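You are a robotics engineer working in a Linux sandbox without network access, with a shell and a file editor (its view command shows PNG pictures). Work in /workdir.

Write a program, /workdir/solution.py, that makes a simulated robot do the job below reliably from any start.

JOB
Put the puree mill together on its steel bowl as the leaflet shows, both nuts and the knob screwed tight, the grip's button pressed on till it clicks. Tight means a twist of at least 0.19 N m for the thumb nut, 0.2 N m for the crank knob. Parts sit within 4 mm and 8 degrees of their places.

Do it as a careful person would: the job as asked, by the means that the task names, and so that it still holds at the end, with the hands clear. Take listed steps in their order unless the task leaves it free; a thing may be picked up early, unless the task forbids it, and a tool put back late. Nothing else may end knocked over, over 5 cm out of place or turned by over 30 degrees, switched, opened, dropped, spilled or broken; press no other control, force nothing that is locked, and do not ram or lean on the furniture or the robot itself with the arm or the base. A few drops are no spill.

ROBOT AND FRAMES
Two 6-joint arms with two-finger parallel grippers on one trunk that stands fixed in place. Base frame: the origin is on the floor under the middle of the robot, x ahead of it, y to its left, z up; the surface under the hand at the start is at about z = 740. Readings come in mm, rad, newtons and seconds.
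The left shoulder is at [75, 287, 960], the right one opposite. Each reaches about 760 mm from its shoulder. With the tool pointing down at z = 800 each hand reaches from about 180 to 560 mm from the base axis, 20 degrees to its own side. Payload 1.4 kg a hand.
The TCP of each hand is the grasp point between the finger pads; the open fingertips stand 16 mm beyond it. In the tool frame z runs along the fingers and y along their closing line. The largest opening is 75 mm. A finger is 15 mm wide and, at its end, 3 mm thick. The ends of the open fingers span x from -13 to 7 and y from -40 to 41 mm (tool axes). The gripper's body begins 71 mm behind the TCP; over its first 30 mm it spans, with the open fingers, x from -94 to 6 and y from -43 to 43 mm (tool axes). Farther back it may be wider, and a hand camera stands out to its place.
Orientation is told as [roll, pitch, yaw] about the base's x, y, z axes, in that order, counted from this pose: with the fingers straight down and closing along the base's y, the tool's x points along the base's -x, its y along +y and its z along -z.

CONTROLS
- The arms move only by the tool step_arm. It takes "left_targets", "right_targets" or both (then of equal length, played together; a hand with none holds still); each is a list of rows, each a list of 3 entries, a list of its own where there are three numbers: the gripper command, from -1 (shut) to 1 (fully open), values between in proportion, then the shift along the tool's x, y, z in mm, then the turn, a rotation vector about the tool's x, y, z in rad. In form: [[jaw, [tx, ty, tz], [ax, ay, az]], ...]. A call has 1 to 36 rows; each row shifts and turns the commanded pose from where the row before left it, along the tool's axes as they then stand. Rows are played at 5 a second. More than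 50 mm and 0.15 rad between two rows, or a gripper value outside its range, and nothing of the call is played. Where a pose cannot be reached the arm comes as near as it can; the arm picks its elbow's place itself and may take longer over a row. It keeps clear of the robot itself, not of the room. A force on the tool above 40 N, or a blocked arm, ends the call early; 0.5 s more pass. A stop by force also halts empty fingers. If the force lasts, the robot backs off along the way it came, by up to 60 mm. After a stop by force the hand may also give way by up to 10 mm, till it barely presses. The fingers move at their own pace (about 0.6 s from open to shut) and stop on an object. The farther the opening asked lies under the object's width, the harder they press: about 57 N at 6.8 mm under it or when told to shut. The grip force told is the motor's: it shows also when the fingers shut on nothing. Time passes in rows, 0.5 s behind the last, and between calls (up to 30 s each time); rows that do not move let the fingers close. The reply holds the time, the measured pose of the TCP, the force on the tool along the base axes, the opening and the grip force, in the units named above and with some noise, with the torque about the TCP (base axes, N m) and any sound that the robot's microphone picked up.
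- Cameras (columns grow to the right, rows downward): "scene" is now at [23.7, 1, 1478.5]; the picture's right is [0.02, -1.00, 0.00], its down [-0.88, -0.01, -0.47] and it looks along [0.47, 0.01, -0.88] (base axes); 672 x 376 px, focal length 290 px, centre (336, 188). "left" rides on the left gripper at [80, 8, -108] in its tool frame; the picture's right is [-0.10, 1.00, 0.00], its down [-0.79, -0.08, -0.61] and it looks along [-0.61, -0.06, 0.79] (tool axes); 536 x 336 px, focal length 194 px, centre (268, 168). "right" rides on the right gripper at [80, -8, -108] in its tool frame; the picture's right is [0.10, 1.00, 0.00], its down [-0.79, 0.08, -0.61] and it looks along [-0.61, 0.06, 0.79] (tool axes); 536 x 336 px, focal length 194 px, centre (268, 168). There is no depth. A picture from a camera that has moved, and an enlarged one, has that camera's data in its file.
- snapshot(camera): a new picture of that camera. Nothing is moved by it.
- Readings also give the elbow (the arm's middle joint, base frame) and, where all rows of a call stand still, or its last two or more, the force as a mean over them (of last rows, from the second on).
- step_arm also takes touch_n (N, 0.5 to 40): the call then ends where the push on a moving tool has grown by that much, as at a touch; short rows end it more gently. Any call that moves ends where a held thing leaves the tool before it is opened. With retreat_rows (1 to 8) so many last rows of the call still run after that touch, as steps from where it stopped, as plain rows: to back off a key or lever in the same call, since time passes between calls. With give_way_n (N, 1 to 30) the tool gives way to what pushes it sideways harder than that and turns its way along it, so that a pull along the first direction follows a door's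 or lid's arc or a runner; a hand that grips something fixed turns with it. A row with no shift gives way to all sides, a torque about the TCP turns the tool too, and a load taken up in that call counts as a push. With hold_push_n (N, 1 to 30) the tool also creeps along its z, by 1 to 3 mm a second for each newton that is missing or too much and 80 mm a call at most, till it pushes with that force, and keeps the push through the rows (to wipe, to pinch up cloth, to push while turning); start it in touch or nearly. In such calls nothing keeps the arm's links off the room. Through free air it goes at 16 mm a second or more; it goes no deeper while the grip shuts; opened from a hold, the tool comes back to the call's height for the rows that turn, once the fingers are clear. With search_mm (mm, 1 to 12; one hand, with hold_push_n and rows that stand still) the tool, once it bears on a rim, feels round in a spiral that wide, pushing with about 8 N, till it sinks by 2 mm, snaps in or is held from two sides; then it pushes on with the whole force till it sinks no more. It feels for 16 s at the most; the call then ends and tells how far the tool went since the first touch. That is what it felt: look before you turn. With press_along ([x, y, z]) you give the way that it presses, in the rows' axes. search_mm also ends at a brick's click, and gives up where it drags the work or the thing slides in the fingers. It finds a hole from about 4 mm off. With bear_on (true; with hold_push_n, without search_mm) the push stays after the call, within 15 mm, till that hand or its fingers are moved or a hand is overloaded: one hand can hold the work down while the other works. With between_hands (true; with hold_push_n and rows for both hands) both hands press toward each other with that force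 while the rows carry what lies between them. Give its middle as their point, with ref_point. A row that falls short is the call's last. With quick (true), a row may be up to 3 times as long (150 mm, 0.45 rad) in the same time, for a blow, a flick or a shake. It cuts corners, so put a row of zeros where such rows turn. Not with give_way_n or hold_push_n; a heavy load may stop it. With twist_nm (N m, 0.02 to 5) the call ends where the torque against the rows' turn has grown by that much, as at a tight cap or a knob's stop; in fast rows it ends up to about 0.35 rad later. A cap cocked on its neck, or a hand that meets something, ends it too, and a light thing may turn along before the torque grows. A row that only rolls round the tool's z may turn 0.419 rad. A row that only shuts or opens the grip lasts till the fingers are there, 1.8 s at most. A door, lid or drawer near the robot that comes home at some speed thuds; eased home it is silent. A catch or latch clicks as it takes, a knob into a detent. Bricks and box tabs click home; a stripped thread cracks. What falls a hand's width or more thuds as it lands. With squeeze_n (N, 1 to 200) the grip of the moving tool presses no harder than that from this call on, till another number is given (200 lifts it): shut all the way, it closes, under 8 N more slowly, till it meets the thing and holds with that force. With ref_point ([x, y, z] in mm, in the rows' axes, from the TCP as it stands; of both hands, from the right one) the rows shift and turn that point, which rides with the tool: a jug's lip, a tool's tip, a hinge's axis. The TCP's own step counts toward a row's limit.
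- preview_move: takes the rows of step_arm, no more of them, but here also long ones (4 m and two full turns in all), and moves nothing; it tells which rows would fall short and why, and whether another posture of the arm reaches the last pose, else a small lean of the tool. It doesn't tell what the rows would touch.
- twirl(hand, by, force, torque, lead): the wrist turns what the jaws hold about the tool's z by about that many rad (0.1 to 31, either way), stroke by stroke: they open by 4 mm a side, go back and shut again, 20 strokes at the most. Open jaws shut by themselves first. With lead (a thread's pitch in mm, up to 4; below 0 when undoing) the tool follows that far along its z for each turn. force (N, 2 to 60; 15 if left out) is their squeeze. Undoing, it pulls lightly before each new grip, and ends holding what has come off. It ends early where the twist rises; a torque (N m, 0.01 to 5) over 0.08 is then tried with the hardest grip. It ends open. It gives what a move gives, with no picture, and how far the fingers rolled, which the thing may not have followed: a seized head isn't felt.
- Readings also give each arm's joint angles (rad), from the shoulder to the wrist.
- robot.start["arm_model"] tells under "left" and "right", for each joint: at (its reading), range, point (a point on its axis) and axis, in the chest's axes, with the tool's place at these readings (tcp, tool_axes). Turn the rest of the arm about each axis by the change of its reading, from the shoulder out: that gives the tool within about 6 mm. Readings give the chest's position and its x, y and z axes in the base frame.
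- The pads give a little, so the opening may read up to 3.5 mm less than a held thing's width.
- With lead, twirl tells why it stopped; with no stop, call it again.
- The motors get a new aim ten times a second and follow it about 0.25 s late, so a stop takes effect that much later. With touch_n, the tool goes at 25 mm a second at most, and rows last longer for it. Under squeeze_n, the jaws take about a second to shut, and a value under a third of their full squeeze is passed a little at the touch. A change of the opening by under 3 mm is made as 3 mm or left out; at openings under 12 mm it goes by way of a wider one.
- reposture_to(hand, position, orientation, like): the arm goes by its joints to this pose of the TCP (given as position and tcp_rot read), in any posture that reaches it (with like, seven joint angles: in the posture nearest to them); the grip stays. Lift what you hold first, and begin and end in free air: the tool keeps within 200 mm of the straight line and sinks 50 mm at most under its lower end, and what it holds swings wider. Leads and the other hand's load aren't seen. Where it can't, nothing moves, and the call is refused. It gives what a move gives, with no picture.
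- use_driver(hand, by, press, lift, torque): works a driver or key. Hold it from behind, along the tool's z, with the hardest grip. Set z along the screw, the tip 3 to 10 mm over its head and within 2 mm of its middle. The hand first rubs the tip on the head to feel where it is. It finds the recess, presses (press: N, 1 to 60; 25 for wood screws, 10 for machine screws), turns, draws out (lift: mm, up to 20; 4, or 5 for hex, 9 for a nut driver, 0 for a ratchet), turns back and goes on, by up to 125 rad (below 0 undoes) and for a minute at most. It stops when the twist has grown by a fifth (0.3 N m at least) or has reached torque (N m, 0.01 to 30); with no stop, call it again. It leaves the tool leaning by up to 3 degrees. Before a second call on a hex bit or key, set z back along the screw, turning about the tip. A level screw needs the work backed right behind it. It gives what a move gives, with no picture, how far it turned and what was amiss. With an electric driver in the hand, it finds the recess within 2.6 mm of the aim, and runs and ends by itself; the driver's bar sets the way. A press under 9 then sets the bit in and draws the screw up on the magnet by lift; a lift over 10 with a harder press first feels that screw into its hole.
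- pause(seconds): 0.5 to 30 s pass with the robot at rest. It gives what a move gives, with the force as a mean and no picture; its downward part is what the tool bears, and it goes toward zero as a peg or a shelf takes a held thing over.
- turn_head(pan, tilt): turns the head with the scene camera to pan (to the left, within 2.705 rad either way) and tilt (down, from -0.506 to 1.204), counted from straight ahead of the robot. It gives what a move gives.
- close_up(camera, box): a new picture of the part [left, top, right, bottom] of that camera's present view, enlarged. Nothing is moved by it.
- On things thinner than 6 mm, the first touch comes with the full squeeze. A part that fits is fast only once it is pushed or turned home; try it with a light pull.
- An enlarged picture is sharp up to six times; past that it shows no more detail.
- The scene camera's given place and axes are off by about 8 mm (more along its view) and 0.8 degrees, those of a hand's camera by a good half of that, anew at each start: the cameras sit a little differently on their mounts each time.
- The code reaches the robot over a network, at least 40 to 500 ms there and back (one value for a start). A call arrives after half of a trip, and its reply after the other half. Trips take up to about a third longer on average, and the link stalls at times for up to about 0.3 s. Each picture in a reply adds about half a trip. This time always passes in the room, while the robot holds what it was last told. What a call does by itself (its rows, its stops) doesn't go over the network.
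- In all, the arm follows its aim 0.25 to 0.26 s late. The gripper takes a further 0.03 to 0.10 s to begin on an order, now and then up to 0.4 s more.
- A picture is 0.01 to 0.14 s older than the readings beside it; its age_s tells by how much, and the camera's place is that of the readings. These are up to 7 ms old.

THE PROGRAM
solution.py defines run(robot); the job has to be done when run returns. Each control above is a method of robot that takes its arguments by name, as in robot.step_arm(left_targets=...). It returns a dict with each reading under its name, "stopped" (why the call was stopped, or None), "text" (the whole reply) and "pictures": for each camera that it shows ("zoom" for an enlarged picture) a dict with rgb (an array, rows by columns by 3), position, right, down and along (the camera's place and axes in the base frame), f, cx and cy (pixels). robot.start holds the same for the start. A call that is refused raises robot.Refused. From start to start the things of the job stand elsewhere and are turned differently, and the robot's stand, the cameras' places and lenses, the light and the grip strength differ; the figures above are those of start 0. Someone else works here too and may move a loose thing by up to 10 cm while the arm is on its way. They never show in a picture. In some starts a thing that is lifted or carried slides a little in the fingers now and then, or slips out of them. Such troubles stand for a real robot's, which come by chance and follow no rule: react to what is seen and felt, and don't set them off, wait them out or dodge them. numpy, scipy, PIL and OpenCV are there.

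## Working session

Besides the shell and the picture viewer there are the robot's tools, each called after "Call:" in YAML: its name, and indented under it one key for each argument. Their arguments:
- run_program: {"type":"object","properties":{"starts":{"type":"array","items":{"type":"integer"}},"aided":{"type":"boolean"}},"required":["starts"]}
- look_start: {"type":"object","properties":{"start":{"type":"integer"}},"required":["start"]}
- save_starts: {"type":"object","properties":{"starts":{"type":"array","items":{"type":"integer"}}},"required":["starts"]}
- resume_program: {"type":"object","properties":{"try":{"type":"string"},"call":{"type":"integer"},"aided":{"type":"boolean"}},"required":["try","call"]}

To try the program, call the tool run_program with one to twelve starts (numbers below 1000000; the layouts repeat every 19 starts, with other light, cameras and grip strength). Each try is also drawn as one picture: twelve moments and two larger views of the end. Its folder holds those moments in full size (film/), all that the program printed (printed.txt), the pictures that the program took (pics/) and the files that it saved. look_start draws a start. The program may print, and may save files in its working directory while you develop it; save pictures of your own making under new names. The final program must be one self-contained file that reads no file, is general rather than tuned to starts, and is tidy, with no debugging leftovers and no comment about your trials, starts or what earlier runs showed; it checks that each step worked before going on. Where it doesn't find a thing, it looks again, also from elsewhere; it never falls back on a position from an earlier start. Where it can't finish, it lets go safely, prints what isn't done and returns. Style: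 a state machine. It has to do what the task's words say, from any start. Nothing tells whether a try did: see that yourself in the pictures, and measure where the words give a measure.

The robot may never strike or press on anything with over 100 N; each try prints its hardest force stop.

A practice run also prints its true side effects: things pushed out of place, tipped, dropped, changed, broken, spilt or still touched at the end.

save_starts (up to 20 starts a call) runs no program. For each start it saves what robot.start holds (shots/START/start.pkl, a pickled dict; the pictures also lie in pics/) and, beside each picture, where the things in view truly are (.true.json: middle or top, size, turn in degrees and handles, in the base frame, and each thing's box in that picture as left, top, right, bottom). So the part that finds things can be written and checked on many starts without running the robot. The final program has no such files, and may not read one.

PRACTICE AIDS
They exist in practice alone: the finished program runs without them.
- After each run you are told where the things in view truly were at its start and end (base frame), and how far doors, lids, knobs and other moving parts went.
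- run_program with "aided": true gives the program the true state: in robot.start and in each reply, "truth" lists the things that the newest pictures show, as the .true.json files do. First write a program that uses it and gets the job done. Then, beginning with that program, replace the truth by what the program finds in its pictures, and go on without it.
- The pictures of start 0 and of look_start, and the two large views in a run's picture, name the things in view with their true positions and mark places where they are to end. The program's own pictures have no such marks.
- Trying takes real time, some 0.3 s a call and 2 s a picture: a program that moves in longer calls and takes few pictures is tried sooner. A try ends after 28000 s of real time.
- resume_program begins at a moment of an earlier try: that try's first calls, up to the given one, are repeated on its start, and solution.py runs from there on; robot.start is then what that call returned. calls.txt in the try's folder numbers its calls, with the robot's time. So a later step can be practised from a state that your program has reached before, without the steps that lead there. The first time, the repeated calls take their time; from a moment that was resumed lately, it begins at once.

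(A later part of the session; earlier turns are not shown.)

```bash
cd /workdir; cat src/80_skills.py src/70_plan.py
```

```text
# ---------------------------------------------------------------- handwork

PITCH = 1.0
TIGHT, TIGHT_ENOUGH = 0.36, 0.27
RAISED = 5.0


def reach_for(bench, arm, part, grasp):
    """Brings the open fingers round the part, after a look at where it is now.

    Where the hand's camera can't make it out, the place counts once a new search has confirmed it.
    """
    arm.set_jaws(part.span)
    bench.make_way(arm, part.pose @ grasp)
    bench.travel(arm, part.approach(part.pose @ grasp), shake=True)
    seen = bench.measure(part, bench.close_ups([arm], part.points()), (3, 3, 0, 0, 0, 0.04), (7, 7, 0, 0, 0, 0.2))
    if not seen and (part.missed_at is None or norm(part.pose[:3, 3] - part.missed_at) > 4):
        part.pose, part.missed_at = None, part.pose[:3, 3]
        raise Setback(f"the {part.name} is not seen where it was")
    if norm(part.approach(part.pose @ grasp)[:2, 3] - arm.pose[:2, 3]) > 4:
        arm.shake_to(part.approach(part.pose @ grasp))
    bench.settle(arm, part.pose @ grasp, 1.8)


def close_on(arm, part, grasp):
    arm.set_jaws(0)
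    if not arm.grips(part.width):
        arm.set_jaws(part.span)
        arm.move(part.approach(part.pose @ grasp), pace=12)
        raise Setback(f"the fingers missed the {part.name}")
    arm.held, arm.hold = part, inverse(grasp)


def lift(arm, rise):
    pose, arm.load = arm.pose, arm.held.weight
    arm.move(pose, shifted(pose, rise * UP), pace=8)


def confirm_hold(arm):
    if not arm.grips(arm.held.width):
        raise Setback(f"the {arm.held.name} slipped")


def let_go(arm, rise):
    """Opens the fingers and lifts them off the part."""
    part, pose, arm.load = arm.held, arm.pose, 0.0
    part.pose, arm.held = pose @ arm.hold, None
    arm.move(pose, pace=4)
    arm.set_jaws(part.span)
    arm.move(arm.within_reach(shifted(pose, rise * UP)), pace=12)


def set_down(bench, arm, goal):
    part, tool = arm.held, goal @ inverse(arm.hold)
    bench.make_way(arm, tool)
    bench.travel(arm, shifted(tool, 20 * UP), shake=True)
    confirm_hold(arm)
    bench.locate_hand(arm)
    arm.move(shifted(tool, -4 * UP), pace=4)
    if arm.pose[2, 3] > tool[2, 3] + 7:
        arm.move(shifted(tool, LIFT * UP), pace=8)
        raise Setback(f"the {part.name} does not come down to the table")
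    let_go(arm, part.height - part.tip_z + 14)
    part.pose = goal


def wind(arm, pose, roll, sink=0.0, step=0.3, **options):
    """Turns the hand about the upright axis of the pose, to that roll, while it sinks a little."""
    start = pose @ inverse(arm.hold)
    offset = arm.kinematics.roll(start)
    first, last = arm.kinematics.roll(arm.pose) - offset, roll - offset
    shares = np.linspace(0, 1, int(abs(last - first) / step) + 2)[1:]
    return arm.move(*(shifted(pose, -share * sink * UP) @ spun(first + share * (last - first)) @ inverse(arm.hold)
                      for share in shares), spin=0.44, quick=True, **options)


def work_down(bench, arm, seat):
    """Lowers the held part with a light circling; returns whether it got home, or as far as its catch."""
    part = arm.held
    swing = {"crank": 1.2 * DEG, "bar": 0.3 * DEG}.get(part.name, 0.0)

    def circle(top, bottom, rows, sway):
        command = arm.command_for(over(seat, bottom) @ inverse(arm.hold)) @ arm.hold
        arm.play([shifted(command, rise * seat[:3, 2] + sway * heading(1.5 * row)) @ spun(sway * swing * np.sin(0.6 * row))
                  @ inverse(arm.hold) for row, rise in enumerate(np.linspace(top - bottom, 0, rows))]
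                 + [command @ inverse(arm.hold)])

    aim = now = arm.height_over(seat)
    sways = [4.0, 3.2, 2.4]
    while True:
        top, aim = aim, max(now - (12 if now > part.entry - 14 or swing else 30), part.catch - 3)
        circle(top, aim, 12, 2.4)
        now = arm.height_over(seat)
        trace("down", round(aim, 1), round(now, 1))
        while now > max(aim + 3.5, part.catch + 1.5):
            bench.locate_hand(arm)
            now = arm.height_over(seat)
            trace("stuck", round(now, 1))
            if now < part.catch + 2.2 or not sways:
                return now < part.catch + 2.2
            aim = now - 6
            arm.move(over(seat, now + 5) @ inverse(arm.hold), pace=4)
            circle(now + 2, aim, 30, sways.pop())
            now = arm.height_over(seat)
        if aim <= part.catch - 3:
            return True


def lower_short(bench, arm, seat):
    """Stops a little short of the seat, so that the part slides home by itself and isn't wedged in the cone."""
    entry = arm.held.entry
    for height in (entry / 4, entry / 4 - 4):
        command = arm.command_for(over(seat, height) @ inverse(arm.hold))
        way = (arm.command - command)[:3, 3]
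        arm.play([shifted(command, share * (way + 2.5 * tremble(row))) for row, share in enumerate(np.linspace(1, 0, 18))])
        trace("short", arm.height_over(seat))
        if arm.height_over(seat) < 0.7 * entry:
            return True
    return False


def dab_on(bench, arm, seat):
    """Finds the pin by dabs round about it, since the crank would follow any rubbing; returns whether it did."""
    for dab in range(14):
        command = arm.command_for(shifted(seat, 0.7 * np.sqrt(dab) * heading(2.4 * dab)) @ inverse(arm.hold))
        arm.play([shifted(command, np.interp(row, (0, 5, 16), (15, 12, 0)) * UP
                          + np.interp(row, (0, 6, 15, 16), (3, 1, 1, 0)) * tremble(row)) for row in range(17)], pace=8)
        bench.locate_hand(arm)
        trace("dab", (arm.pose @ arm.hold - seat)[:3, 3])
        if arm.height_over(seat) < 5:
            return True
    return False


def take_brace(bench, arm, pose, width):
    """Takes hold of the mill and raises that side of it off the bowl, on whose rim it would chatter during the work.

    The fingers shut while the hand is already rising, and a push inward makes up for the arm's drawing back.
    """
    hopper, inward = bench.things["hopper"], unit(pose[:3, 2] * (1, 1, 0))
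    rise = 21 * UP + (3 + 5 * np.cos(arm.kinematics.roll(pose))) * inward
    arm.opening = width + 20
    gate = backed(pose, 70 if arm.slack(backed(pose, 70)) > 0.08 else 40)
    arm.shake_to(*(bench.route(arm, gate) or arm.kinematics.sweep(arm.pose, gate)), backed(pose, 40))
    bench.locate_hand(arm)
    arm.brace = pose, width
    for _ in range(3):
        bench.settle(arm, shifted(pose, -5 * UP), 1.5)
        arm.opening = width + 12
        arm.play([shifted(arm.command, rise)], pace=norm(rise) / 2.9, shut_from=1)
        if arm.grips(width):
            bench.place(hopper, nudged(hopper.pose, np.r_[RAISED * UP, 1.5 * DEG * np.cross(UP, inward)]))
            return
        arm.set_jaws(width + 20)
    raise Setback(f"the {arm.side} hand has no hold on the mill")


def trim_brace(bench, arm):
    """Follows the mill with the working hand's camera and keeps its held side a little raised; returns the views."""
    holder, hopper = bench.other(arm), bench.things["hopper"]
    for _ in range(4):
        views = bench.close_ups([arm], hopper.points())
        if not bench.measure(hopper, views, (2.5, 2.5, 2, 0.015, 0.015, 0.015), (6, 6, 4, 0.03, 0.03, 0.04)):
            raise Setback("the hopper is not seen where it was")
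        outward = unit((holder.pose - hopper.pose)[:3, 3] * (1, 1, 0))
        raised = hopper.pose[2, 3] - TABLE_Z - hopper.place[2] - 66 * hopper.pose[:3, 2] @ outward
        trace("raised", round(raised, 1), round(tilt_of(hopper.pose) / DEG, 1))
        if abs(raised - RAISED) < 2.5:
            return views
        holder.play([shifted(holder.command, (RAISED - raised) * UP + (2 - row / 4) * tremble(row)) for row in range(9)])
    raise Setback("the mill does not follow the hand that holds it")


def leave_brace(bench, arm):
    if arm.brace:
        (pose, width), arm.brace, hopper = arm.brace, None, bench.things["hopper"]
        arm.set_jaws(width + 20)
        bench.place(hopper, upright(*hopper.pose[:2, 3], TABLE_Z + hopper.place[2], yaw_of(hopper.pose)))
        arm.move(backed(frame(pose[:3, :3], arm.pose[:3, 3]), 60), pace=12)


def tighten(arm, pose, last_roll, idle):
    """Turns on in small steps with the hardest grip; returns the greatest twist beyond that of idle turning."""
    arm.set_jaws(0)
    roll, twist = arm.kinematics.roll(arm.pose), 0.0
    while twist < TIGHT and roll > last_roll:
        roll -= 0.1 if twist > 0.1 else 0.25
        wind(arm, pose, max(roll, last_roll))
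        twist = max(twist, arm.reading("wrist_torque")[2] - idle)
        trace("tighten", round(roll, 2), arm.reading("wrist_torque")[2], round(idle, 2), change_between(arm.command, arm.read))
    return twist


def screw_down(bench, plan, arm):
    """Runs the held part down its thread stroke by stroke and tightens it; returns the twist reached."""
    part = arm.held
    low, high = plan.stroke(part)
    part.pose, arm.held, arm.load = frame(plan.seat(part)[:3, :3], (arm.pose @ arm.hold)[:3, 3]), None, 0.0
    idle, twist, seated = [], 0.0, False
    for stroke in range(int(2 * np.pi * (part.catch + 3) / PITCH / (high - low))):
        travel = PITCH * (high - low) / (2 * np.pi)
        if seated:
            twist = tighten(arm, part.pose, low, np.median(idle or [0.1]))
        else:
            arm.set_jaws(part.width - 5)
            seated = wind(arm, part.pose, low, travel, twist_nm=0.2)
            idle += [] if seated else [arm.reading("wrist_torque")[2]]
        trace("stroke", stroke, seated, round(arm.kinematics.roll(arm.pose), 2), arm.reading("wrist_torque")[2], arm.reading("gripper_width"), arm.reading("gripper_force"), arm.reply["stopped"])
        arm.set_jaws(part.span)
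        if twist >= TIGHT_ENOUGH:
            return twist
        part.pose = shifted(part.pose, -min(travel, max(part.pose[2, 3] - plan.seat(part)[2, 3], 0)) * UP)
        arm.hold = inverse(pinch(part.tip_z * UP, 0, 0))
        if stroke == 0:
            bench.locate_hand(arm)
        wind(arm, part.pose, high, step=0.4)
        if seated or stroke % 3 == 0:
            if not bench.measure(part, trim_brace(bench, arm), (1.5, 1.5, 0.7, 0, 0, 0), (4, 4, 2, 0, 0, 0)):
                raise Setback(f"the {part.name} is not on its thread")
            trace("nut", change_between(plan.seat(part), part.pose)[:3], (arm.pose @ arm.hold - part.pose)[:3, 3])
            if norm((arm.pose @ arm.hold - part.pose)[:3, 3]) > 2.5:
                arm.shake_to(part.pose @ spun(high - arm.kinematics.roll(part.pose @ inverse(arm.hold))) @ inverse(arm.hold))
    raise Setback(f"the {part.name} does not come tight")


def press_on(arm, seat):
    """Pushes the held part straight down, harder and harder, till it clicks."""
    tool, clicked = shifted(arm.pose, -arm.height_over(seat) * UP), False
    for push in range(6, 37, 5):
        arm.load = -push
        arm.move(tool, pace=5)
        trace("press", push, arm.reading("ft_force"), change_between(tool, arm.pose), arm.reply.get("heard"))
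        if clicked := any(sound in str(arm.reply.get("heard")) for sound in ("snap", "click")):
            break
    arm.load = 0.0
    arm.move(tool, pace=10)
    return clicked


# ---------------------------------------------------------------- planning

LIFT = 25.0
Transfer = collections.namedtuple("Transfer", "cost arm part grasp goal")


class Plan:
    """Where the mill is built, so that both arms reach it upright, and how each part gets there."""

    LEANS = np.array([0, 12, 24, -12, -24, 36, 46]) * DEG
    KEEP_OUT = (116, 86)
    AWKWARD = 7.0

    def __init__(self, bench):
        self.bench = bench
        self.costs = {}
        self.shunned = []
        self.station = None
        free = self.free_radii([thing for thing in bench.standing() if thing not in bench.parts])
        spots = [(x, y) for x in range(300, 421, 10) for y in range(-130, 131, 10) if free(x, y) > 76]
        for spot in sorted(spots, key=self.station_cost):
            self.station = upright(*spot)
            if all(self.can_fasten(part, arm) for part in bench.parts if part.braced for arm in self.fitters(part)):
                return
        raise Setback("there is no place to build the mill")

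    def free_radii(self, things):
        """A function that tells how far a spot is from these things and from the table's edges."""
        free = self.bench.top.copy()
        for thing in things:
            cells = (thing.points()[:, :2] - TableMap.CORNER) / Overview.CELL
            cv2.fillConvexPoly(free, cv2.convexHull(cells[:, ::-1].astype(np.int32)), 0)
        radii = Overview.CELL * cv2.distanceTransform(free, cv2.DIST_L2, 5)
        return lambda x, y: radii[tuple(((x, y) - TableMap.CORNER) // Overview.CELL)]

    def distances(self, spot):
        return [norm(arm.kinematics.base[:2] - spot) for arm in self.bench.arms]

    @staticmethod
    def bar_yaw(spot):
        """The bar's direction at a station: sideways, but turned a little toward the farther arm."""
        return np.pi / 2 + (-DEG if spot[1] > 0 else DEG) * np.interp(abs(spot[1]), (20, 110), (20, 3))

    def blocks(self, part, spot):
        offsets = apply(inverse(upright(*spot, yaw=self.bar_yaw(spot))), part.points())[:, :2] / self.KEEP_OUT
        return part.name != "bowl" and not part.perched and norm(offsets).min() < 1

    def station_cost(self, spot):
        near, far = sorted(self.distances(spot))
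        known = [part for part in self.bench.parts if part.pose is not None]
        clearing = sum(0.7 + part.radius / 40 for part in known if self.blocks(part, spot))
        hand_overs = sum(all(norm((part.pose[:3, 3] - arm.kinematics.base)[:2]) > 560 for arm in self.fitters(part, spot))
                         for part in known)
        return clearing + 1.5 * hand_overs + norm(np.maximum([near - 385, far - 410, 330 - spot[0]], 0) / (20, 35, 20)) ** 2

    # ------------------------------------------------------------ places on the mill

    def fitters(self, part, spot=None):
        """The arms that may put the part on."""
        left, right = self.bench.arms
        near, far = (left, right) if (spot or self.station[:2, 3])[1] > 0 else (right, left)
        return {"left nut": [left], "right nut": [right], "knob": [near], "button": [far]}.get(part.name, [left, right])

    def expected(self, part):
        return part.pose if part.mounted else self.seat(part)

    def seat(self, part):
        """Where the part belongs."""
        if part.host is None:
            return self.station
        seat = self.expected(self.bench.things[part.host]) @ frame(position=part.place)
        if part.name == "hopper":
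            return seat @ spun(self.bar_yaw(self.station[:2, 3]) - yaw_of(seat))
        if part.name in ("paddle", "crank"):
            swing = self.crank_swing(seat)
            return seat @ spun(swing + (np.pi / 2 if part.name == "paddle" else -wrapped(swing, np.pi / 2)))
        return seat

    def crank_swing(self, pose):
        """The turn after which a crank at this pose would lie along the bar and point to the farther arm."""
        return wrapped(yaw_of(self.expected(self.bench.things["hopper"])) + np.pi * (self.station[1, 3] > 0) - yaw_of(pose))

    def bodies_before(self, part):
        """The mill and the other things, as they will stand when it is the part's turn."""
        earlier = self.bench.parts[:self.bench.parts.index(part)]
        return [(one.shape, self.expected(one)) for one in earlier], self.bench.bodies(part, *earlier)

    def brace(self, part, arm):
        """The pose and width of the grip by which the other hand steadies the mill while the arm puts the part on.

        It takes the lug on its side; for the knob it takes the bar, with the crank caught between the fingers.
        """
        hopper = self.expected(self.bench.things["hopper"]) @ spun(np.pi * (arm.side == "right"))
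        if part.name == "knob":
            return hopper @ pinch((-36, 0, 70.5), 0, 72 * DEG), 26
        return hopper @ (pinch((-87, 0, 52), 0, 42 * DEG) if part.threaded else pinch((-85, 0, 54), 0, 54 * DEG)), 30

    def turning(self, arm, part, seat, roll):
        """The tool's pose round a threaded part."""
        return pinch(seat[:3, 3] + part.tip_z * UP, bearing(seat[:3, 3] - arm.kinematics.base) + roll, 0)

    def stroke(self, part):
        """The rolls between which the hand can turn a threaded part without meeting anything."""
        (arm,), seat = self.fitters(part), self.seat(part)
        holder, bodies = self.bench.other(arm).balls(*self.brace(part, arm)), sum(self.bodies_before(part), [])
        rolls = np.linspace(-1.85, 1.85, 38)

        def free(roll):
            pose = self.turning(arm, part, seat, roll)
            balls = arm.balls(pose, part.span)
            return arm.slack(shifted(pose, part.hover * UP)) > 0.08 and min(room(balls, bodies), gap_between(balls, holder)) > 3

        run = max((list(run) for is_free, run in itertools.groupby(rolls, free) if is_free), key=len, default=[0])
        return run[0], run[-1]

    def can_fasten(self, part, arm):
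        holder, (brace, width) = self.bench.other(arm), self.brace(part, arm)
        return all(holder.slack(pose) > 0.1 and room(holder.balls(pose, width), []) > 12
                   for pose in (brace, backed(brace, 40))) and (not part.threaded or np.ptp(self.stroke(part)) > 1.2)

    def watch_pose(self, arm, lean=42, distance=365, aside=0):
        point = self.expected(self.bench.parts[0])[:3, 3] + 150 * UP
        yaw = bearing(point - arm.kinematics.base) - aside * DEG * SIDES[arm.side]
        pose = tool_pose((0, 0, 0), yaw, lean * DEG)
        return shifted(pose, point + distance * unit(0.42 * UP - heading(yaw)) - apply(pose, arm.mount[:3, 3]))

    def watch_poses(self, arm, poses):
        """From where the arm can watch the mill while the other one goes through these poses; the nearest first."""
        taken = np.vstack([self.bench.other(arm).loaded_balls(pose) for pose in poses])
        for gap, *stance in itertools.product((30, 18), (42, 28), range(335, 460, 30), (0, 12, 25, -15, 40)):
            pose = self.watch_pose(arm, *stance)
            balls = arm.balls(pose, FULL_OPENING)
            if arm.slack(pose) > 0.12 and min(room(balls, self.bench.bodies()), gap_between(balls, taken)) > gap:
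                yield pose

    def bracing_balls(self, part, arm):
        """The room that the other arm takes on its way from watching to steadying the mill."""
        holder, (brace, width) = self.bench.other(arm), self.brace(part, arm)
        way = holder.kinematics.sweep(self.watch_pose(holder), backed(brace, 70))
        return np.vstack([holder.balls(pose, width) for pose in (*way[::3], brace)])

    # ------------------------------------------------------------ grasps

    def hand_cost(self, arm, part, pose, grasp, mounting=False):
        """How awkward it is to grasp the part at this pose and to lift it; infinite if it can't be done.

        A part that is to be mounted later has to leave some room for where the mill will truly stand by then.
        """
        tool = pose @ grasp
        key = (arm.side, part.name, mounting, pose is part.pose, *np.round(tool, 2).ravel(), round(yaw_of(pose) * part.period, 1))
        if key not in self.costs:
            rise = LIFT if on_table(pose) else part.hover
            doubt = mounting and on_table(pose) and part is not self.bench.next_part
            way = [tool, part.approach(tool), shifted(tool, rise * UP)]
            slack = min(arm.kinematics.slack(step) for step in way)
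            gap = 0.0
            if slack > -0.2:
                give = arm.kinematics.give(tool, pose[:3, 3], part.weight)
                slack = min(arm.slack(step) for step in (*way[:2], nudged(way[2], -give))) - 0.03 * doubt
            if slack > 0.07:
                mill, others = self.bodies_before(part) if mounting else ([], self.bench.bodies(part))
                hands = np.vstack([arm.balls(step, part.span) for step in way[:2]])
                balls = hands if pose is part.pose else np.vstack([hands, part.balls(shifted(pose, rise * UP))])
                swept = np.vstack([balls + (0, 0, up, 0) for up in range(0, 140, 15)])
                gap = min(room(swept, mill) - 10 * doubt, room(swept, others) - doubt, room(hands, []) - 8 - doubt,
                          room(arm.balls(tool, part.span), [(part.shape, pose)]) + 3)
                if gap > 3.5 and mounting and part.braced and not part.threaded and not on_table(pose):
                    hands = np.vstack([hands, arm.balls(way[2], part.span)])
                    gap = min(gap, gap_between(hands, self.bracing_balls(part, arm)) - 10)
            self.costs[key] = 0.5 * max(9 - gap, 0) + 12 * max(0.25 - slack, 0) if gap > 3.5 else np.inf
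            if gap > 3.5 and on_table(pose):
                eye = apply(way[1], arm.mount[:3, 3])
                self.costs[key] += 6 * np.mean(~in_sight(part.points(pose)[::5], eye, mill + others, 1)) ** 2
        return self.costs[key]

    def mistrust(self, arm, part, tool):
        """The cost of grasping much as on an attempt that failed."""
        return sum(1.5 * np.exp(-4 * np.sum((tool - other)[:3, :3] ** 2)) for *who, other in self.shunned if who == [arm, part])

    def transfer(self, part, start, arms, goals, mounting=False):
        """The best way to bring the part from start to one of the goals, which come with costs; or None."""
        precise = mounting and part.host is not None
        leans = self.LEANS[:1 if part.threaded else 4] if precise else self.LEANS
        options = []
        for arm, lean in itertools.product(arms, leans):
            roll, liked = arm.kinematics.roll, -0.6 * SIDES[arm.side] * precise
            for grasp in part.grasps(lean):
                if arm.kinematics.slack(start @ grasp) > -0.2:
                    cost = 5 * abs(lean) + roll(start @ grasp) ** 2 + self.mistrust(arm, part, start @ grasp)
                    options += [Transfer(cost + extra + (1 + precise) * (roll(goal @ grasp) - liked) ** 2, arm, part, grasp, goal)
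                                for extra, goal in goals]
        best = Transfer(25, *[None] * 4)
        for option in sorted(options, key=lambda one: one.cost):
            cost, arm, _, grasp, goal = option
            if cost >= best.cost:
                break
            for pose in (start, goal):
                if cost < best.cost:
                    cost += self.hand_cost(arm, part, pose, grasp, mounting)
            if cost < best.cost:
                best = option._replace(cost=cost)
        return best if best.arm else None

    def mounting(self, part, start):
        goals = [(0, self.seat(part) @ spun(yaw)) for yaw in np.arange(0, 6.2, part.period or ALL_ROUND[1])]
        return self.transfer(part, start, self.fitters(part), goals, True)

    def free_spots(self, part, wish, keep_out):
        """Some spots, well apart, where the part can be put down; the nearest to the wish first."""
        free = self.free_radii(self.bench.standing(part))
        spots = [np.array((x, y)) for x in range(230, 600, 15) for y in range(-630, 631, 15)
                 if free(x, y) > part.radius + 24 and norm(self.station[:2, 3] - (x, y)) > keep_out]
        chosen = []
        for spot in sorted(spots, key=lambda one: norm(one - wish) - min(free(*one) - part.radius, 50)):
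            if len(chosen) < 10 and all(norm(spot - other) > 45 for other in chosen):
                chosen.append(spot)
                yield spot

    def aside(self, arm, part):
        return self.free_spots(part, arm.kinematics.base[:2] + (340, 0), max(self.KEEP_OUT) + part.radius + 20)

    def relocation(self, part, worst=np.inf):
        """A move to where the part can be fetched from later, if need be into the other arm's reach; or None."""
        for arm in sorted(self.bench.arms, key=lambda one: (one not in self.fitters(part),
                                                            norm(one.kinematics.base - part.pose[:3, 3]))):
            if not self.transfer(part, part.pose, [arm], [(0, part.pose)]):
                continue
            final = arm in self.fitters(part)
            for spot in self.aside(arm, part) if final else self.free_spots(part, (300, -40 * SIDES[arm.side]), 0):
                goals = []
                for goal in (upright(*spot, yaw=yaw) for yaw in ALL_ROUND[::2]):
                    if part.period or not goals:
                        onward = self.mounting(part, goal) if final else self.transfer(part, goal, self.fitters(part), [(0, goal)])
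                    goals.append((onward.cost / 2 if onward and onward.cost < worst else np.inf, goal))
                move = self.transfer(part, part.pose, [arm], goals)
                if move:
                    return move
        return None

    def next_transfer(self):
        """A move that clears the station or brings a part within reach, else the next mounting; and which it is."""
        self.costs.clear()
        loose = [part for part in self.bench.parts if not part.mounted]
        known = [part for part in loose if part.pose is not None]
        blockers = [part for part in known if not self.bench.mill and self.blocks(part, self.station[:2, 3])]
        stranded = (part for part in known if part not in blockers and not self.mounting(part, part.pose))
        for part in itertools.chain(blockers, stranded):
            if move := self.relocation(part):
                return move, False
        if blockers:
            raise Setback(f"the {blockers[0].name} is in the way")
        part = loose[0]
        if not (move := self.mounting(part, part.pose)):
            raise Setback(f"the {part.name} cannot be reached")
        if move.cost > self.AWKWARD and not part.perched:
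            detour = self.relocation(part, self.AWKWARD - 2)
            if detour and detour.cost < move.cost - 2:
                return detour, False
        return move, True
```

```bash
cd /workdir; cat src/60_bench.py src/35_parts.py
```

```text
# ---------------------------------------------------------------- the bench: what is where, and how to get there

CRUISE_Z = TABLE_Z + 135


def room(balls, bodies):
    """The least gap between the balls and the bodies or the trunk, counted up to 40 mm."""
    centres, radii = balls[:, :3], balls[:, 3]
    gap = 40.0
    for shape, pose in (*bodies, TRUNK):
        near = norm(centres - pose[:3, 3]) - radii < shape.reach + gap
        if near.any():
            gap = min(gap, np.min(clearance(centres[near], [(shape, pose)]) - radii[near]))
    return gap


def gap_between(balls, others):
    return np.min(cdist(balls[:, :3], others[:, :3]) - balls[:, 3:] - others[:, 3])


class Bench:
    """The robot's picture of the table and the things on it."""

    def __init__(self, robot):
        self.robot = robot
        self.arms = [Arm(robot, side) for side in SIDES]
        self.things = make_things()
        self.parts = [self.things[name] for name in STACK]
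        self.scene = self.tiles = self.table = self.top = None

    def other(self, arm):
        return self.arms[arm is self.arms[0]]

    def standing(self, *left_out):
        carried = [arm.held for arm in self.arms]
        return [thing for thing in self.things.values() if thing.pose is not None and thing not in (*left_out, *carried)]

    def bodies(self, *left_out):
        return [thing.body for thing in self.standing(*left_out)]

    @property
    def mill(self):
        return [part for part in self.parts if part.mounted]

    @property
    def next_part(self):
        return next((part for part in self.parts if not part.mounted), None)

    # ------------------------------------------------------------ calibration

    def picture_scene(self):
        picture = self.robot.snapshot(camera="scene")["pictures"]["scene"]
        self.scene = View(picture, self.scene and self.scene.pose)
        self.tiles = [close_up(self.robot, "scene", self.scene,
                               [(x + dx, y + dy, TABLE_Z) for dx in (0, 300) for dy in (0, 460)], border=2)
                      for x in (150, 450) for y in (-690, -230, 230)]

    def map_table(self):
        """Maps the table from the scene camera and levels that map by pictures from the hands, which it returns."""
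        for arm in self.arms:
            arm.move(tool_pose((260, 400 * SIDES[arm.side], 1000)), arm.park_pose)
        self.robot.turn_head(pan=0.0, tilt=1.05)
        self.picture_scene()
        self.table = TableMap(self.tiles)
        sights = []
        for arm in self.arms:
            for y, yaw in ((420, 10 * DEG), (200, -20 * DEG)):
                arm.move(tool_pose((380, y * SIDES[arm.side], 930), yaw * SIDES[arm.side]))
                view = arm.look(self.table)
                arm.find_fingers(view)
                if view.matched:
                    sights.append((arm, arm.read, view, self.scene.project(view.matched[1])))
            arm.move(tool_pose((260, 400 * SIDES[arm.side], 1000)))
        if not sights:
            raise Setback("the hands' cameras don't recognise the table")

        def misses(x):
            scene_pose = nudged(self.scene.pose, np.r_[0, 0, 0, x[:2], 0])
            return np.concatenate([(view.project(self.scene.on_level(pixels, pose=scene_pose), nudged(view.pose, change))
                                    - view.matched[0]).ravel()
                                   for (_, _, view, pixels), change in zip(sights, x[2:].reshape(-1, 6))])

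        x = least_squares(misses, np.zeros(2 + 6 * len(sights)), x_scale="jac").x
        for (_, _, view, _), change in zip(sights, x[2:].reshape(-1, 6)):
            view.pose = nudged(view.pose, change)
        for view in (*self.tiles, self.scene):
            view.pose = nudged(view.pose, np.r_[0, 0, 0, x[:2], 0])
        return sights

    def adjust_map(self, sights):
        """Scales the map by the sizes of the large parts and shifts it to agree with the arms' readings."""
        overview = Overview(self.scene, self.tiles)
        large = [self.things[name] for name in ("leaflet", "hopper", "bar", "bowl", "disc")]
        self.take_stock(overview, large)
        fits = [self.fit(part, overview.views_of(part.points()), (8, 8, 12, 0, 0, 0.01))
                for part in large[1:] if part.pose is not None]
        for thing in self.things.values():
            thing.pose = None
        if len(fits) < 2:
            raise Setback("the mill's large parts are not in view")
        shrink = np.median([fit.change[2] for fit in fits]) / (self.scene.pose[2, 3] - TABLE_Z)
        foot = np.r_[self.scene.pose[:2, 3], TABLE_Z]
        offset = np.mean([read - view.pose @ inverse(arm.mount) for arm, read, view, _ in sights], axis=0)[:3, 3]
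        for view in (self.scene, *self.tiles, *(view for _, _, view, _ in sights)):
            view.pose = shifted(view.pose, shrink * (foot - view.pose[:3, 3]) + offset * (1, 1, 0))
        self.table = TableMap(self.tiles)
        for arm in self.arms:
            arm.error = PoseError(arm.kinematics)
        for arm, read, view, _ in sights:
            arm.error.learn(read, view.pose @ inverse(arm.mount))

    # ------------------------------------------------------------ finding

    def take_stock(self, overview, things):
        """Finds the things anew; one that is hidden from this camera stays where it was last seen."""
        former = {thing: thing.pose for thing in things}
        for body in (TRUNK, *self.bodies(*things)):
            overview.account_for(*body)
        for thing in things:
            thing.pose = self.find_bar(overview) if thing.name == "bar" else overview.find(thing)
            if thing.pose is None and former[thing] is not None and overview.hides(thing, former[thing]):
                thing.pose = former[thing]
            if thing.pose is not None:
                overview.account_for(*thing.body)
        left, right = self.things["left nut"], self.things["right nut"]
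        if all(nut.pose is not None and not (nut.mounted or nut.perched) for nut in (left, right)):
            right.pose, left.pose = sorted((left.pose, right.pose), key=lambda pose: pose[1, 3])

    def find_bar(self, overview):
        """The bar lies on its rest at first, and later maybe on the table."""
        bar, rest = self.things["bar"], self.things["rest"]
        pose = overview.find(bar, TABLE_Z + REST_HEIGHT)
        if pose is not None and rest.pose is None:
            rest.pose = shifted(pose, -REST_HEIGHT * UP)
            overview.account_for(*rest.body)
        return pose if pose is not None and clearance([pose[:3, 3]], [rest.body])[0] < 20 else overview.find(bar)

    def survey(self):
        """Finds all that lies on the table in the last pictures of the scene."""
        overview = Overview(self.scene, self.tiles)
        self.top = overview.top
        if len(self.mill) > 1:
            self.find_mill(overview)
        else:
            self.things["bowl"].mounted = False
        self.take_stock(overview, [thing for thing in self.things.values() if thing.name != "rest"
                                   and (not (thing.mounted or thing.perched) if thing in self.parts else thing.pose is None)])

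    def fit_mill(self, views, spread):
        base = self.mill[0].pose
        return Fit([(part.shape, inverse(base) @ part.pose) for part in self.mill], base, views, spread,
                   self.in_the_way(*self.mill))

    def find_mill(self, overview):
        points = np.vstack([part.points() for part in self.mill])
        for views, reach, swing in ((overview.views_of(points), 6, 0.05), (overview.tiles, 55, 0.25)):
            fit = self.fit_mill(views, (reach, reach, 0, 0, 0, swing))
            if self.mill[0].matches(fit):
                self.place(self.mill[0], fit.pose)
                return

    # ------------------------------------------------------------ measuring

    def close_ups(self, arms, points):
        """Enlarged views of the points; a camera that doesn't find its own place counts only if no other does."""
        views = {arm.side: arm.look(self.table) for arm in arms}
        sides = [side for side in views if views[side].matched] or views
        return [close_up(self.robot, side, views[side], points, border=9) for side in sides]

    def in_the_way(self, *left_out):
        bodies = self.bodies(*left_out)
        for arm in self.arms:
            bodies += arm.bodies
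            if arm.held and arm.held not in left_out:
                bodies.append((arm.held.shape, arm.pose @ arm.hold))
        return bodies

    def fit(self, part, views, spread):
        spread = np.multiply(spread, (1, 1, 1, 1, 1, part.period > 0))
        return Fit([(part.shape, np.eye(4))], part.pose, views, spread, self.in_the_way(part))

    def measure(self, part, views, *spreads):
        """Corrects the part's pose, trying the wider spreads if the match is poor; returns whether it was seen."""
        fits = []
        for spread in spreads:
            if not fits or fits[-1].score < 0.5:
                fits.append(self.fit(part, views, spread))
        fit = max(fits, key=lambda one: one.score - 0.04 * fits.index(one))
        if not part.matches(fit):
            return False
        self.place(part, fit.pose)
        return True

    def carries(self, part, other):
        return other is part or (other.host is not None and self.carries(part, self.things[other.host]))

    def place(self, part, pose):
        """Notes where the part is.  In the mill, what it carries goes with it and what lies under it slides along."""
        motion, slide = pose @ inverse(part.pose), (pose - part.pose)[:3, 3] * (1, 1, 0)
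        for other in self.parts:
            if part.mounted and (other.mounted or other.perched):
                other.pose = motion @ other.pose if self.carries(part, other) else shifted(other.pose, slide)
        part.pose = pose

    def measure_hold(self, arm, views):
        """Corrects how the held part lies between the fingers; returns whether it was seen."""
        part, pads = arm.held, frame(position=(0, 0, 10))
        swivel = 0.04 if part.name in ("hopper", "crank", "paddle") else 0.012
        for spread in ((2.2, 0.7, 2.2, 0.012, 0.05, swivel), (6, 1, 6, 0.015, 0.15, 2 * swivel)):
            fit = Fit([(part.shape, inverse(pads) @ arm.hold)], arm.pose @ pads, views, spread, self.in_the_way(part))
            if fit.score > 0.45:
                break
        if part.matches(fit):
            arm.hold = inverse(arm.pose) @ fit.pose @ inverse(pads) @ arm.hold
        return part.matches(fit)

    def locate_hand(self, arm):
        """Learns the hand's true pose from the table or, where it sees too little of that, from the mill."""
        view = arm.look(self.table)
        if not view.matched and len(self.mill) > 1:
            fit = self.fit_mill([view], (4, 4, 4, 0, 0, 0))
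            if fit.seen > 200 and fit.score > 0.3:
                arm.error.learn(arm.read, fit.guess @ inverse(fit.pose) @ arm.pose)

    # ------------------------------------------------------------ moving

    def room_on_the_way(self, arm, pose):
        balls, other = arm.loaded_balls(pose), self.other(arm)
        return min(room(balls, self.bodies()), gap_between(balls, other.balls(other.read, other.opening)) - 10,
                   np.min(balls[:, 2] - balls[:, 3]) - TABLE_Z)

    def route(self, arm, goal, spare=16):
        """Poses that lead up, over and down to the goal with room to spare, or None."""
        start, kinematics = arm.pose, arm.kinematics
        ends = [(pose[:2, 3], min(self.room_on_the_way(arm, pose) - 2, 3)) for pose in (start, goal)]

        def through(*corners):
            return [pose for a, b in zip(corners, corners[1:]) if not np.allclose(a, b) for pose in kinematics.sweep(a, b)]

        def free(*corners):
            return all(self.room_on_the_way(arm, pose) > min(spare, *(gap + 0.3 * max(norm(pose[:2, 3] - end) - 5, 0)
                                                                    for end, gap in ends))
                       and arm.slack(pose) > 0 for pose in through(*corners)[::-1])

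        def climbs(pose, level):
            tops = (shifted(pose, rise * UP) for rise in np.arange(level - pose[2, 3], 0, -10))
            top = next((top for top in tops if arm.slack(top) > 0.05), pose)
            radius, azimuth, _, *turned = kinematics.to_polar(pose)
            for back, swerve in ((0, 0), (90, 0), (180, 0), (40, 0.2), (40, -0.2), (-90, 0)):
                polar = (max(radius - back, 125), azimuth + swerve, level, *turned)
                corners = (pose, top, arm.within_reach(kinematics.from_polar(polar)))
                if free(*corners):
                    yield corners

        if (min(start[2, 3], goal[2, 3]) > CRUISE_Z or norm(start[:2, 3] - goal[:2, 3]) < 30) and free(start, goal):
            return through(start, goal)[::-2][::-1] or [goal]
        for level in max(start[2, 3], goal[2, 3], CRUISE_Z) + np.arange(0, 220, 35):
            ups, downs = [], []
            for up, down in itertools.zip_longest(climbs(start, level), climbs(goal, level)):
                ups, downs = ups + [up] * bool(up), downs + [down] * bool(down)
                if ups and downs and free(ups[-1][-1], downs[-1][-1]):
                    return through(*ups[-1], *downs[-1][::-1])[::-2][::-1]
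        return None

    def make_way(self, arm, *poses):
        """Parks the other arm if it is near any of these poses."""
        other = self.other(arm)
        if any(gap_between(arm.loaded_balls(pose), other.balls(other.pose, other.opening)) < 15 for pose in poses):
            self.park(other)

    def travel(self, arm, goal, shake=False):
        self.make_way(arm, goal)
        if not (poses := self.route(arm, goal)):
            self.withdraw(self.other(arm))
            poses = self.route(arm, goal) or self.route(arm, goal, spare=2)
        if not poses:
            raise Setback(f"the {arm.side} arm finds no free way")
        (arm.shake_to if shake else arm.move)(*poses, pace=45)

    def withdraw(self, arm, spare=16):
        if not arm.parked and not arm.held and (poses := self.route(arm, arm.park_pose, spare)):
            arm.move(*poses, pace=45)

    def park(self, arm):
        """Brings the arm out of the way; if the other one hems it in, that goes first."""
        for spare, one in itertools.product((16, 2), (arm, self.other(arm), arm)):
            if not arm.parked:
                self.withdraw(one, spare)
        if not arm.parked:
            raise Setback(f"the {arm.side} arm cannot get out of the way")

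    def settle(self, arm, goal, tolerance):
        """Brings the hand to a goal close by, as judged by its camera."""
        sag = arm.sag
        for attempt in range(3):
            arm.shake_to(goal, pace=12)
            if norm((arm.sag - sag)[:3]) > 10:
                arm.sag = sag
                arm.move(backed(arm.pose, 10), pace=8)
                raise Setback(f"something blocks the {arm.side} hand")
            self.locate_hand(arm)
            miss = change_between(goal, arm.pose)
            trace("settle", miss)
            if norm(miss * (1, 1, 0.5, 40, 40, 40)) < tolerance + 0.7 * attempt:
                return


def trace(*words):
    print(*words)


# ---------------------------------------------------------------- the mill's parts

STUD_X, PIN_X, REST_HEIGHT = 86.0, 50.0, 14.0
ALL_ROUND = np.arange(24) * 15 * DEG


def bowl_shape():
    shape = Shape().lathe([(0, 0), (63, 0), (66, 5), (66, 74), (63, 74), (63, 9), (59, 5), (0, 5)])
    return shape.rings((66, 74), (63, 74), (66, 5), (63, 0), (59, 5)).flank((66, 5), (66, 74))


def hopper_shape():
    shape = Shape().lathe([(47.8, 0), (59, 0), (61.6, 14.1), (67.1, 14.1), (67.1, 16.3), (62, 16.3), (72, 66),
                           (68.35, 66), (56.9, 3.1), (47.8, 3.1)])
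    shape.rings((72, 66), (68.35, 66), (47.8, 3.1), (56.9, 3.1), (67.1, 14.1), (67.1, 16.3), (59, 0))
    for side in (1, -1):
        stud = (side * STUD_X, 0)
        shape.prism(side * rectangle(70, 100.6, -14.8, 14.8), 59, 65)
        shape.edge(side * np.array([(73, 14.8), (100.6, 14.8), (100.6, -14.8), (73, -14.8)]), 65)
        shape.lathe([(0, 65), (2.7, 65), (2.7, 84), (0, 84)], stud)
        shape.flank((2.7, 66), (2.7, 83.5), centre=stud).rings((2.25, 84), centre=stud)
    return shape.flank((62, 16.3), (72, 66))


def disc_shape():
    shape = Shape().lathe([(0, 0), (56, 0), (56, 3), (6.1, 3), (6.1, 31), (4, 35), (0, 35)])
    return shape.rings((56, 3), (56, 0), (4, 35)).flank((6.1, 3), (6.1, 31), (4, 35))


def paddle_shape():
    sweep, square = 330 * DEG, rectangle(-3.85, 3.85, -3.85, 3.85)

    def rise(angles):
        return 1.4 + 24.6 * (angles / sweep) ** 2

    def blade(points):
        angles, radii = np.arctan2(points[:, 1], points[:, 0]) % (2 * np.pi), norm(points[:, :2])
        return np.max([radii - 53, np.abs(points[:, 2] + 0.8 - rise(angles)) - 0.8,
                       radii * np.minimum(angles - sweep, 2 * np.pi - angles)], axis=0)

    shape = Shape().lathe([(6.5, 0), (11, 0), (11, 37.8), (5.9, 37.8), (5.9, 71.5), (2.6, 71.5), (2.6, 95.9),
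                           (0, 95.9), (0, 34), (6.5, 34)]).prism(square, 71.5, 82.8)
    shape.solids.append(blade)
    shape.rings((11, 37.8), (5.9, 37.8), (2.25, 95.9)).edge(square, 82.8).edge(square, 71.5)
    shape.flank((11, 26), (11, 37.8)).flank((5.9, 37.8), (5.9, 71.5)).flank((2.7, 83), (2.7, 95))
    for corner in square[:4]:
        shape.edge([(*corner, 71.5), (*corner, 82.8)])
    for angle in (0, sweep):
        shape.edge([18 * heading(angle)[:2], 53 * heading(angle)[:2]], rise(angle))
    return shape.edge(ring_points(53, count=180, end=sweep), rise(np.linspace(0, sweep, 181)))


def spring_shape():
    shape = Shape().lathe([(7.5, 0), (9.1, 0), (9.1, 13.2), (7.5, 13.2)])
    return shape.rings((9.2, 13.0), (7.4, 13.0), (9.2, 1.2)).flank((9.2, 1.2), (9.2, 13.0))


def collar_shape():
    shape = Shape().lathe([(6.6, 0), (13, 0), (13, 6), (7.4, 6), (6.6, 5.2)])
    return shape.rings((13, 6), (13, 0), (6.6, 5.2), (6.6, 0.8)).flank((13, 0), (13, 6))


def nut_shape(radius):
    shape = Shape().lathe([(3.25, 0), (8, 0), (8, 4), (radius, 4), (radius, 14), (3.25, 14)])
    return shape.rings((radius, 14), (radius, 4), (3.25, 14)).flank((radius, 4), (radius, 14))


def bar_shape():
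    outline = rectangle(-100, 100, -13, 13)
    holes = [ring_points(3.75, (STUD_X, 0)), ring_points(3.75, (-STUD_X, 0)), ring_points(6.45)]
    shape = Shape().prism(outline, 0, 6, holes)
    for line in (outline, *holes):
        shape.edge(line, 6).edge(line, 0)
    return shape


def rest_shape():
    shape = Shape().prism(rectangle(-50, 50, -6, 6), 0, 8)
    for x in (-50, 50):
        outline = rectangle(x - 5, x + 5, -24, 24)
        shape.prism(outline, 0, REST_HEIGHT).edge(outline, REST_HEIGHT)
    return shape


def crank_shape():
    outline, square, pin = rectangle(-11.5, 61, -11, 11, 7.7), rectangle(-4.15, 4.15, -4.15, 4.15), (PIN_X, 0)
    shape = Shape().prism(outline, 0, 12, [square]).edge(outline, 12).edge(outline, 0).edge(square, 12)
    shape.lathe([(0, 12), (3.95, 12), (3.95, 46.3), (2.75, 46.3), (2.75, 54.4), (0, 54.4)], pin)
    shape.flank((3.95, 12), (3.95, 46.3), centre=pin).flank((2.75, 46.3), (2.75, 53.4), centre=pin)
    return shape.rings((3.95, 12), (3.5, 46.3), (2.2, 54.4), centre=pin)


def grip_shape():
    barrel = [(9.7, 0), (11.9, 9), (11.9, 25), (9.7, 34)]
    return Shape().lathe([(5.35, 0), *barrel, (5.35, 34)]).rings((9.7, 34), (9.7, 0), (5.35, 34)).flank(*barrel)


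def button_shape():
    profile = [(8.45, 0), (8.45, 11), (5, 14)]
    return Shape().lathe([(3, 0), *profile, (0, 14), (0, 9), (3, 9)]).rings(*profile).flank(*profile)


def leaflet_shape():
    shape = Shape().prism([(-120, 0), (0, 265), (120, 0)], -210, 210, axes=(0, 2, 1))
    for foot in (-120, 120):
        shape.edge([(0, -210, 266), (foot, -210, 1), (foot, 210, 1), (0, 210, 266)], spacing=4)
    return shape


class Thing:
    """A thing on the table.

    period is the turn about its axis after which it looks the same, or 0 if it is round.  It shows its colour
    between the heights given as face; upright steel only mirrors the table.
    """

    def __init__(self, name, shape, colour, period=0.0, face=(0, np.inf)):
        self.name, self.shape, self.colour, self.period = name, shape, colour, period
        self.radius, self.height = norm(shape.points[:, :2]).max(), shape.points[:, 2].max()
        self.face = shape.points[(shape.points[:, 2] >= face[0]) & (shape.points[:, 2] <= face[1])]
        self.pose = None
        self.mounted = False

    @property
    def body(self):
        return self.shape, self.pose

    def points(self, pose=None):
        return apply(self.pose if pose is None else pose, self.shape.points[::4])

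    def balls(self, pose):
        return np.pad(self.points(pose), ((0, 0), (0, 1)), constant_values=self.radius / 12)

    def matches(self, fit):
        return fit.seen > 50 and fit.score > (0.3 if self.colour == "steel" else 0.38)


class Part(Thing):
    """A part of the mill, with its row of STACK and of HANDLING."""

    def __init__(self, name, *looks, **more):
        super().__init__(name, *looks, **more)
        self.host, self.place, self.hover, self.entry, self.catch = STACK[name]
        self.width, self.span, self.tip_z, self.weight = HANDLING[name]
        self.threaded = name.endswith(("nut", "knob"))
        self.braced = self.catch > 0 or name in ("paddle", "spring", "collar", "bar")
        self.clear_rise = max(self.hover, self.height + 14) - self.tip_z
        self.missed_at = None

    @property
    def perched(self):
        """Whether it lies on the mill without being home."""
        return not self.mounted and self.pose is not None and not on_table(self.pose)

    def grasps(self, lean):
        """Poses of the tool, in the part's frame, in which the fingers can close on it."""
        tip = np.array([PIN_X * (self.name == "crank"), 0, self.tip_z + 6 * abs(np.sin(lean))])
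        if self.name == "bar":
            return [pinch(tip + (x, 0, 0), yaw, lean) for x in (-28, 28) for yaw in (0, np.pi)]
        if self.name in ("bowl", "hopper"):
            radius, top, slant = (64.5, 74, 0.0) if self.name == "bowl" else (70.2, 66, 10.5 * DEG)
            depth = top - self.tip_z
            pad_middle = 0.4 * depth * (np.tan(39 * DEG - lean) - np.tan(lean))
            rim = frame(turn([slant, 0, 0]), (0, -radius, top))
            sides = [rim @ pinch(-pad_middle * heading(yaw) - depth * UP, yaw, lean) for yaw in (0, np.pi)]
            return [spun(yaw) @ grasp for yaw in ALL_ROUND for grasp in sides
                    if self.name == "bowl" or abs(np.cos(yaw)) > 0.6]
        return [pinch(tip + 6 * np.sin(lean) * heading(yaw), yaw, lean) for yaw in ALL_ROUND]

    def approach(self, tool):
        """The pose from which the open fingers go straight in to a grasp."""
        return backed(tool, (self.height - self.tip_z + 14) / -tool[2, 2])


def pinch(point, yaw, lean):
    """The tool's pose with its fingertips at the point."""
    return backed(tool_pose(point, yaw, lean), TIP_Z)


# The parts in the leaflet's order: what each sits on and where, and three heights above that place: at which it
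# is lined up, at which it starts to go on, and at which a thread or a snap catches it.
STACK = {
    "bowl": (None, (0, 0, 0), 20, 0, 0),
    "hopper": ("bowl", (0, 0, 60), 35, 14, 0),
    "disc": ("hopper", (0, 0, 3.1), 85, 38, 0),
    "paddle": ("disc", (0, 0, 3), 85, 32, 0),
    "spring": ("paddle", (0, 0, 37.8), 74, 46, 0),
    "collar": ("paddle", (0, 0, 52.8), 59, 31, 0),
    "bar": ("hopper", (0, 0, 66), 50, 22, 0),
    "left nut": ("hopper", (STUD_X, 0, 72), 27, 12, 5.6),
    "right nut": ("hopper", (-STUD_X, 0, 72), 27, 12, 5.6),
    "crank": ("paddle", (0, 0, 71.5), 39, 24.4, 0),
    "knob": ("paddle", (0, 0, 83.5), 27, 12.4, 6.0),
    "grip": ("crank", (PIN_X, 0, 12), 56, 42.4, 0),
    "button": ("crank", (PIN_X, 0, 46.3), 22, 8, 3.0),
}

# The width between the fingers, the opening to take it with, how far down the fingertips go, and its weight in N.
HANDLING = {
    "bowl": (5.5, 27, 44, 4.0),
    "hopper": (4.5, 26, 43, 1.6),
    "disc": (12, 28, 12, 0.7),
    "paddle": (12, 28, 46, 0.7),
    "spring": (18, 34, 3, 0),
    "collar": (25.5, 42, 1.3, 0),
    "bar": (26, 42, 1, 0.2),
    "left nut": (26, 42, 4, 0.3),
    "right nut": (26, 42, 4, 0.3),
    "crank": (8, 25, 22, 0.5),
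    "knob": (30, 45, 4, 0),
    "grip": (24, 40, 8, 0),
    "button": (17, 33, 3, 0),
}


def make_things():
    """All that is on the table, the easiest to find first."""
    things = [Thing("leaflet", leaflet_shape(), "white", np.pi),
              Part("hopper", hopper_shape(), "white", np.pi),
              Part("bar", bar_shape(), "red", np.pi),
              Thing("rest", rest_shape(), "wood", np.pi),
              Part("bowl", bowl_shape(), "steel", face=(70, 80)),
              Part("disc", disc_shape(), "steel"),
              Part("paddle", paddle_shape(), "steel", 2 * np.pi, face=(0, 27)),
              Part("crank", crank_shape(), "steel", 2 * np.pi, face=(0, 13)),
              Part("left nut", nut_shape(13), "brass"),
              Part("right nut", nut_shape(13), "brass"),
              Part("knob", nut_shape(15), "black"),
              Part("collar", collar_shape(), "black"),
              Part("grip", grip_shape(), "wood"),
              Part("button", button_shape(), "red"),
              Part("spring", spring_shape(), "steel")]
    return {thing.name: thing for thing in things}


# ---------------------------------------------------------------- the gripper

TIP_Z = 16.0
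CAMERA_AT = (88, 0, -119)
FINGER_LEVELS = [-70, -52, -46, -32, -24, -18, -11.3, -4, TIP_Z]
FINGER_BACKS = [-96, -96, -80, -53, -42.5, -36, -29.3, -22.35, -6.2]
FINGER_DEPTHS = [33, 33, 30, 16.3, 12.8, 10.3, 7.5, 6.1, 2.4]


def finger_shape():
    """One finger, its pad in the plane y = 0."""

    def distance(points):
        x, y, z = points.T
        return np.max([x - 6, 0.75 * (np.interp(z, FINGER_LEVELS, FINGER_BACKS) - x), -y,
                       0.9 * (y - np.interp(z, FINGER_LEVELS, FINGER_DEPTHS)), z - TIP_Z, -70 - z], axis=0)

    shape = Shape().edge([(6, 2.6, 15), (6, 7.5, -11.3), (6, 10.3, -18), (6, 16.3, -32)], spacing=0.7)
    shape.edge([(5.6, 0.4, 15.6), (5.6, 2.2, 15.6)], spacing=0.25)
    shape.edge([(4.5, 0, 16), (-6.2, 0.08, 16), (-22.35, 0.2, -4), (-42.5, 1.9, -24)], spacing=0.9)
    shape.solids.append(distance)
    return shape


FINGER = finger_shape()
PALM = Shape().prism(rectangle(-96, 6, -46, 46), -88, -59).lathe([(0, -200), (29, -200), (29, -88), (0, -88)], (-44, 0))


def trunk_shape():
    plate = rectangle(-20, 163, -435, 435)
    shape = Shape().prism(plate, TABLE_Z, 858).edge(plate, 858, spacing=10)
    for side in SIDES.values():
        shape.lathe([(0, 858), (50, 858), (50, 1000), (0, 1000)], (60, 300 * side))
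    return shape


TRUNK = trunk_shape(), np.eye(4)


def fingers_at(opening):
    return [(FINGER, frame(np.diag([1, side, 1]), (0, side * opening / 2, 0))) for side in (1, -1)]


@functools.lru_cache(maxsize=None)
def hand_balls(opening):
    """The hand with its camera as rows of x, y, z and radius in the tool's frame."""
    balls = [(x, y, -74, 17) for x in (-82, -57, -32, -7) for y in (-32, -11, 11, 32)]
    balls += [(-44, 0, z, 36) for z in (-110, -140, -170)] + [(x, 0, -119, 14) for x in (10, 35, 60)] + [(*CAMERA_AT, 22)]
    for z in (16, 12, 7, 1, -5, -12, -20, -28, -36, -44, -52, -64):
        back, depth = np.interp(z, FINGER_LEVELS, FINGER_BACKS), np.interp(z, FINGER_LEVELS, FINGER_DEPTHS)
        balls += [(x, side * (opening / 2 + y), z, (TIP_Z - z) / 16)
                  for x in np.linspace(back, 6, int((6 - back) / 11) + 2) for y in (0, depth) for side in (1, -1)]
    return np.array(balls, float)
```

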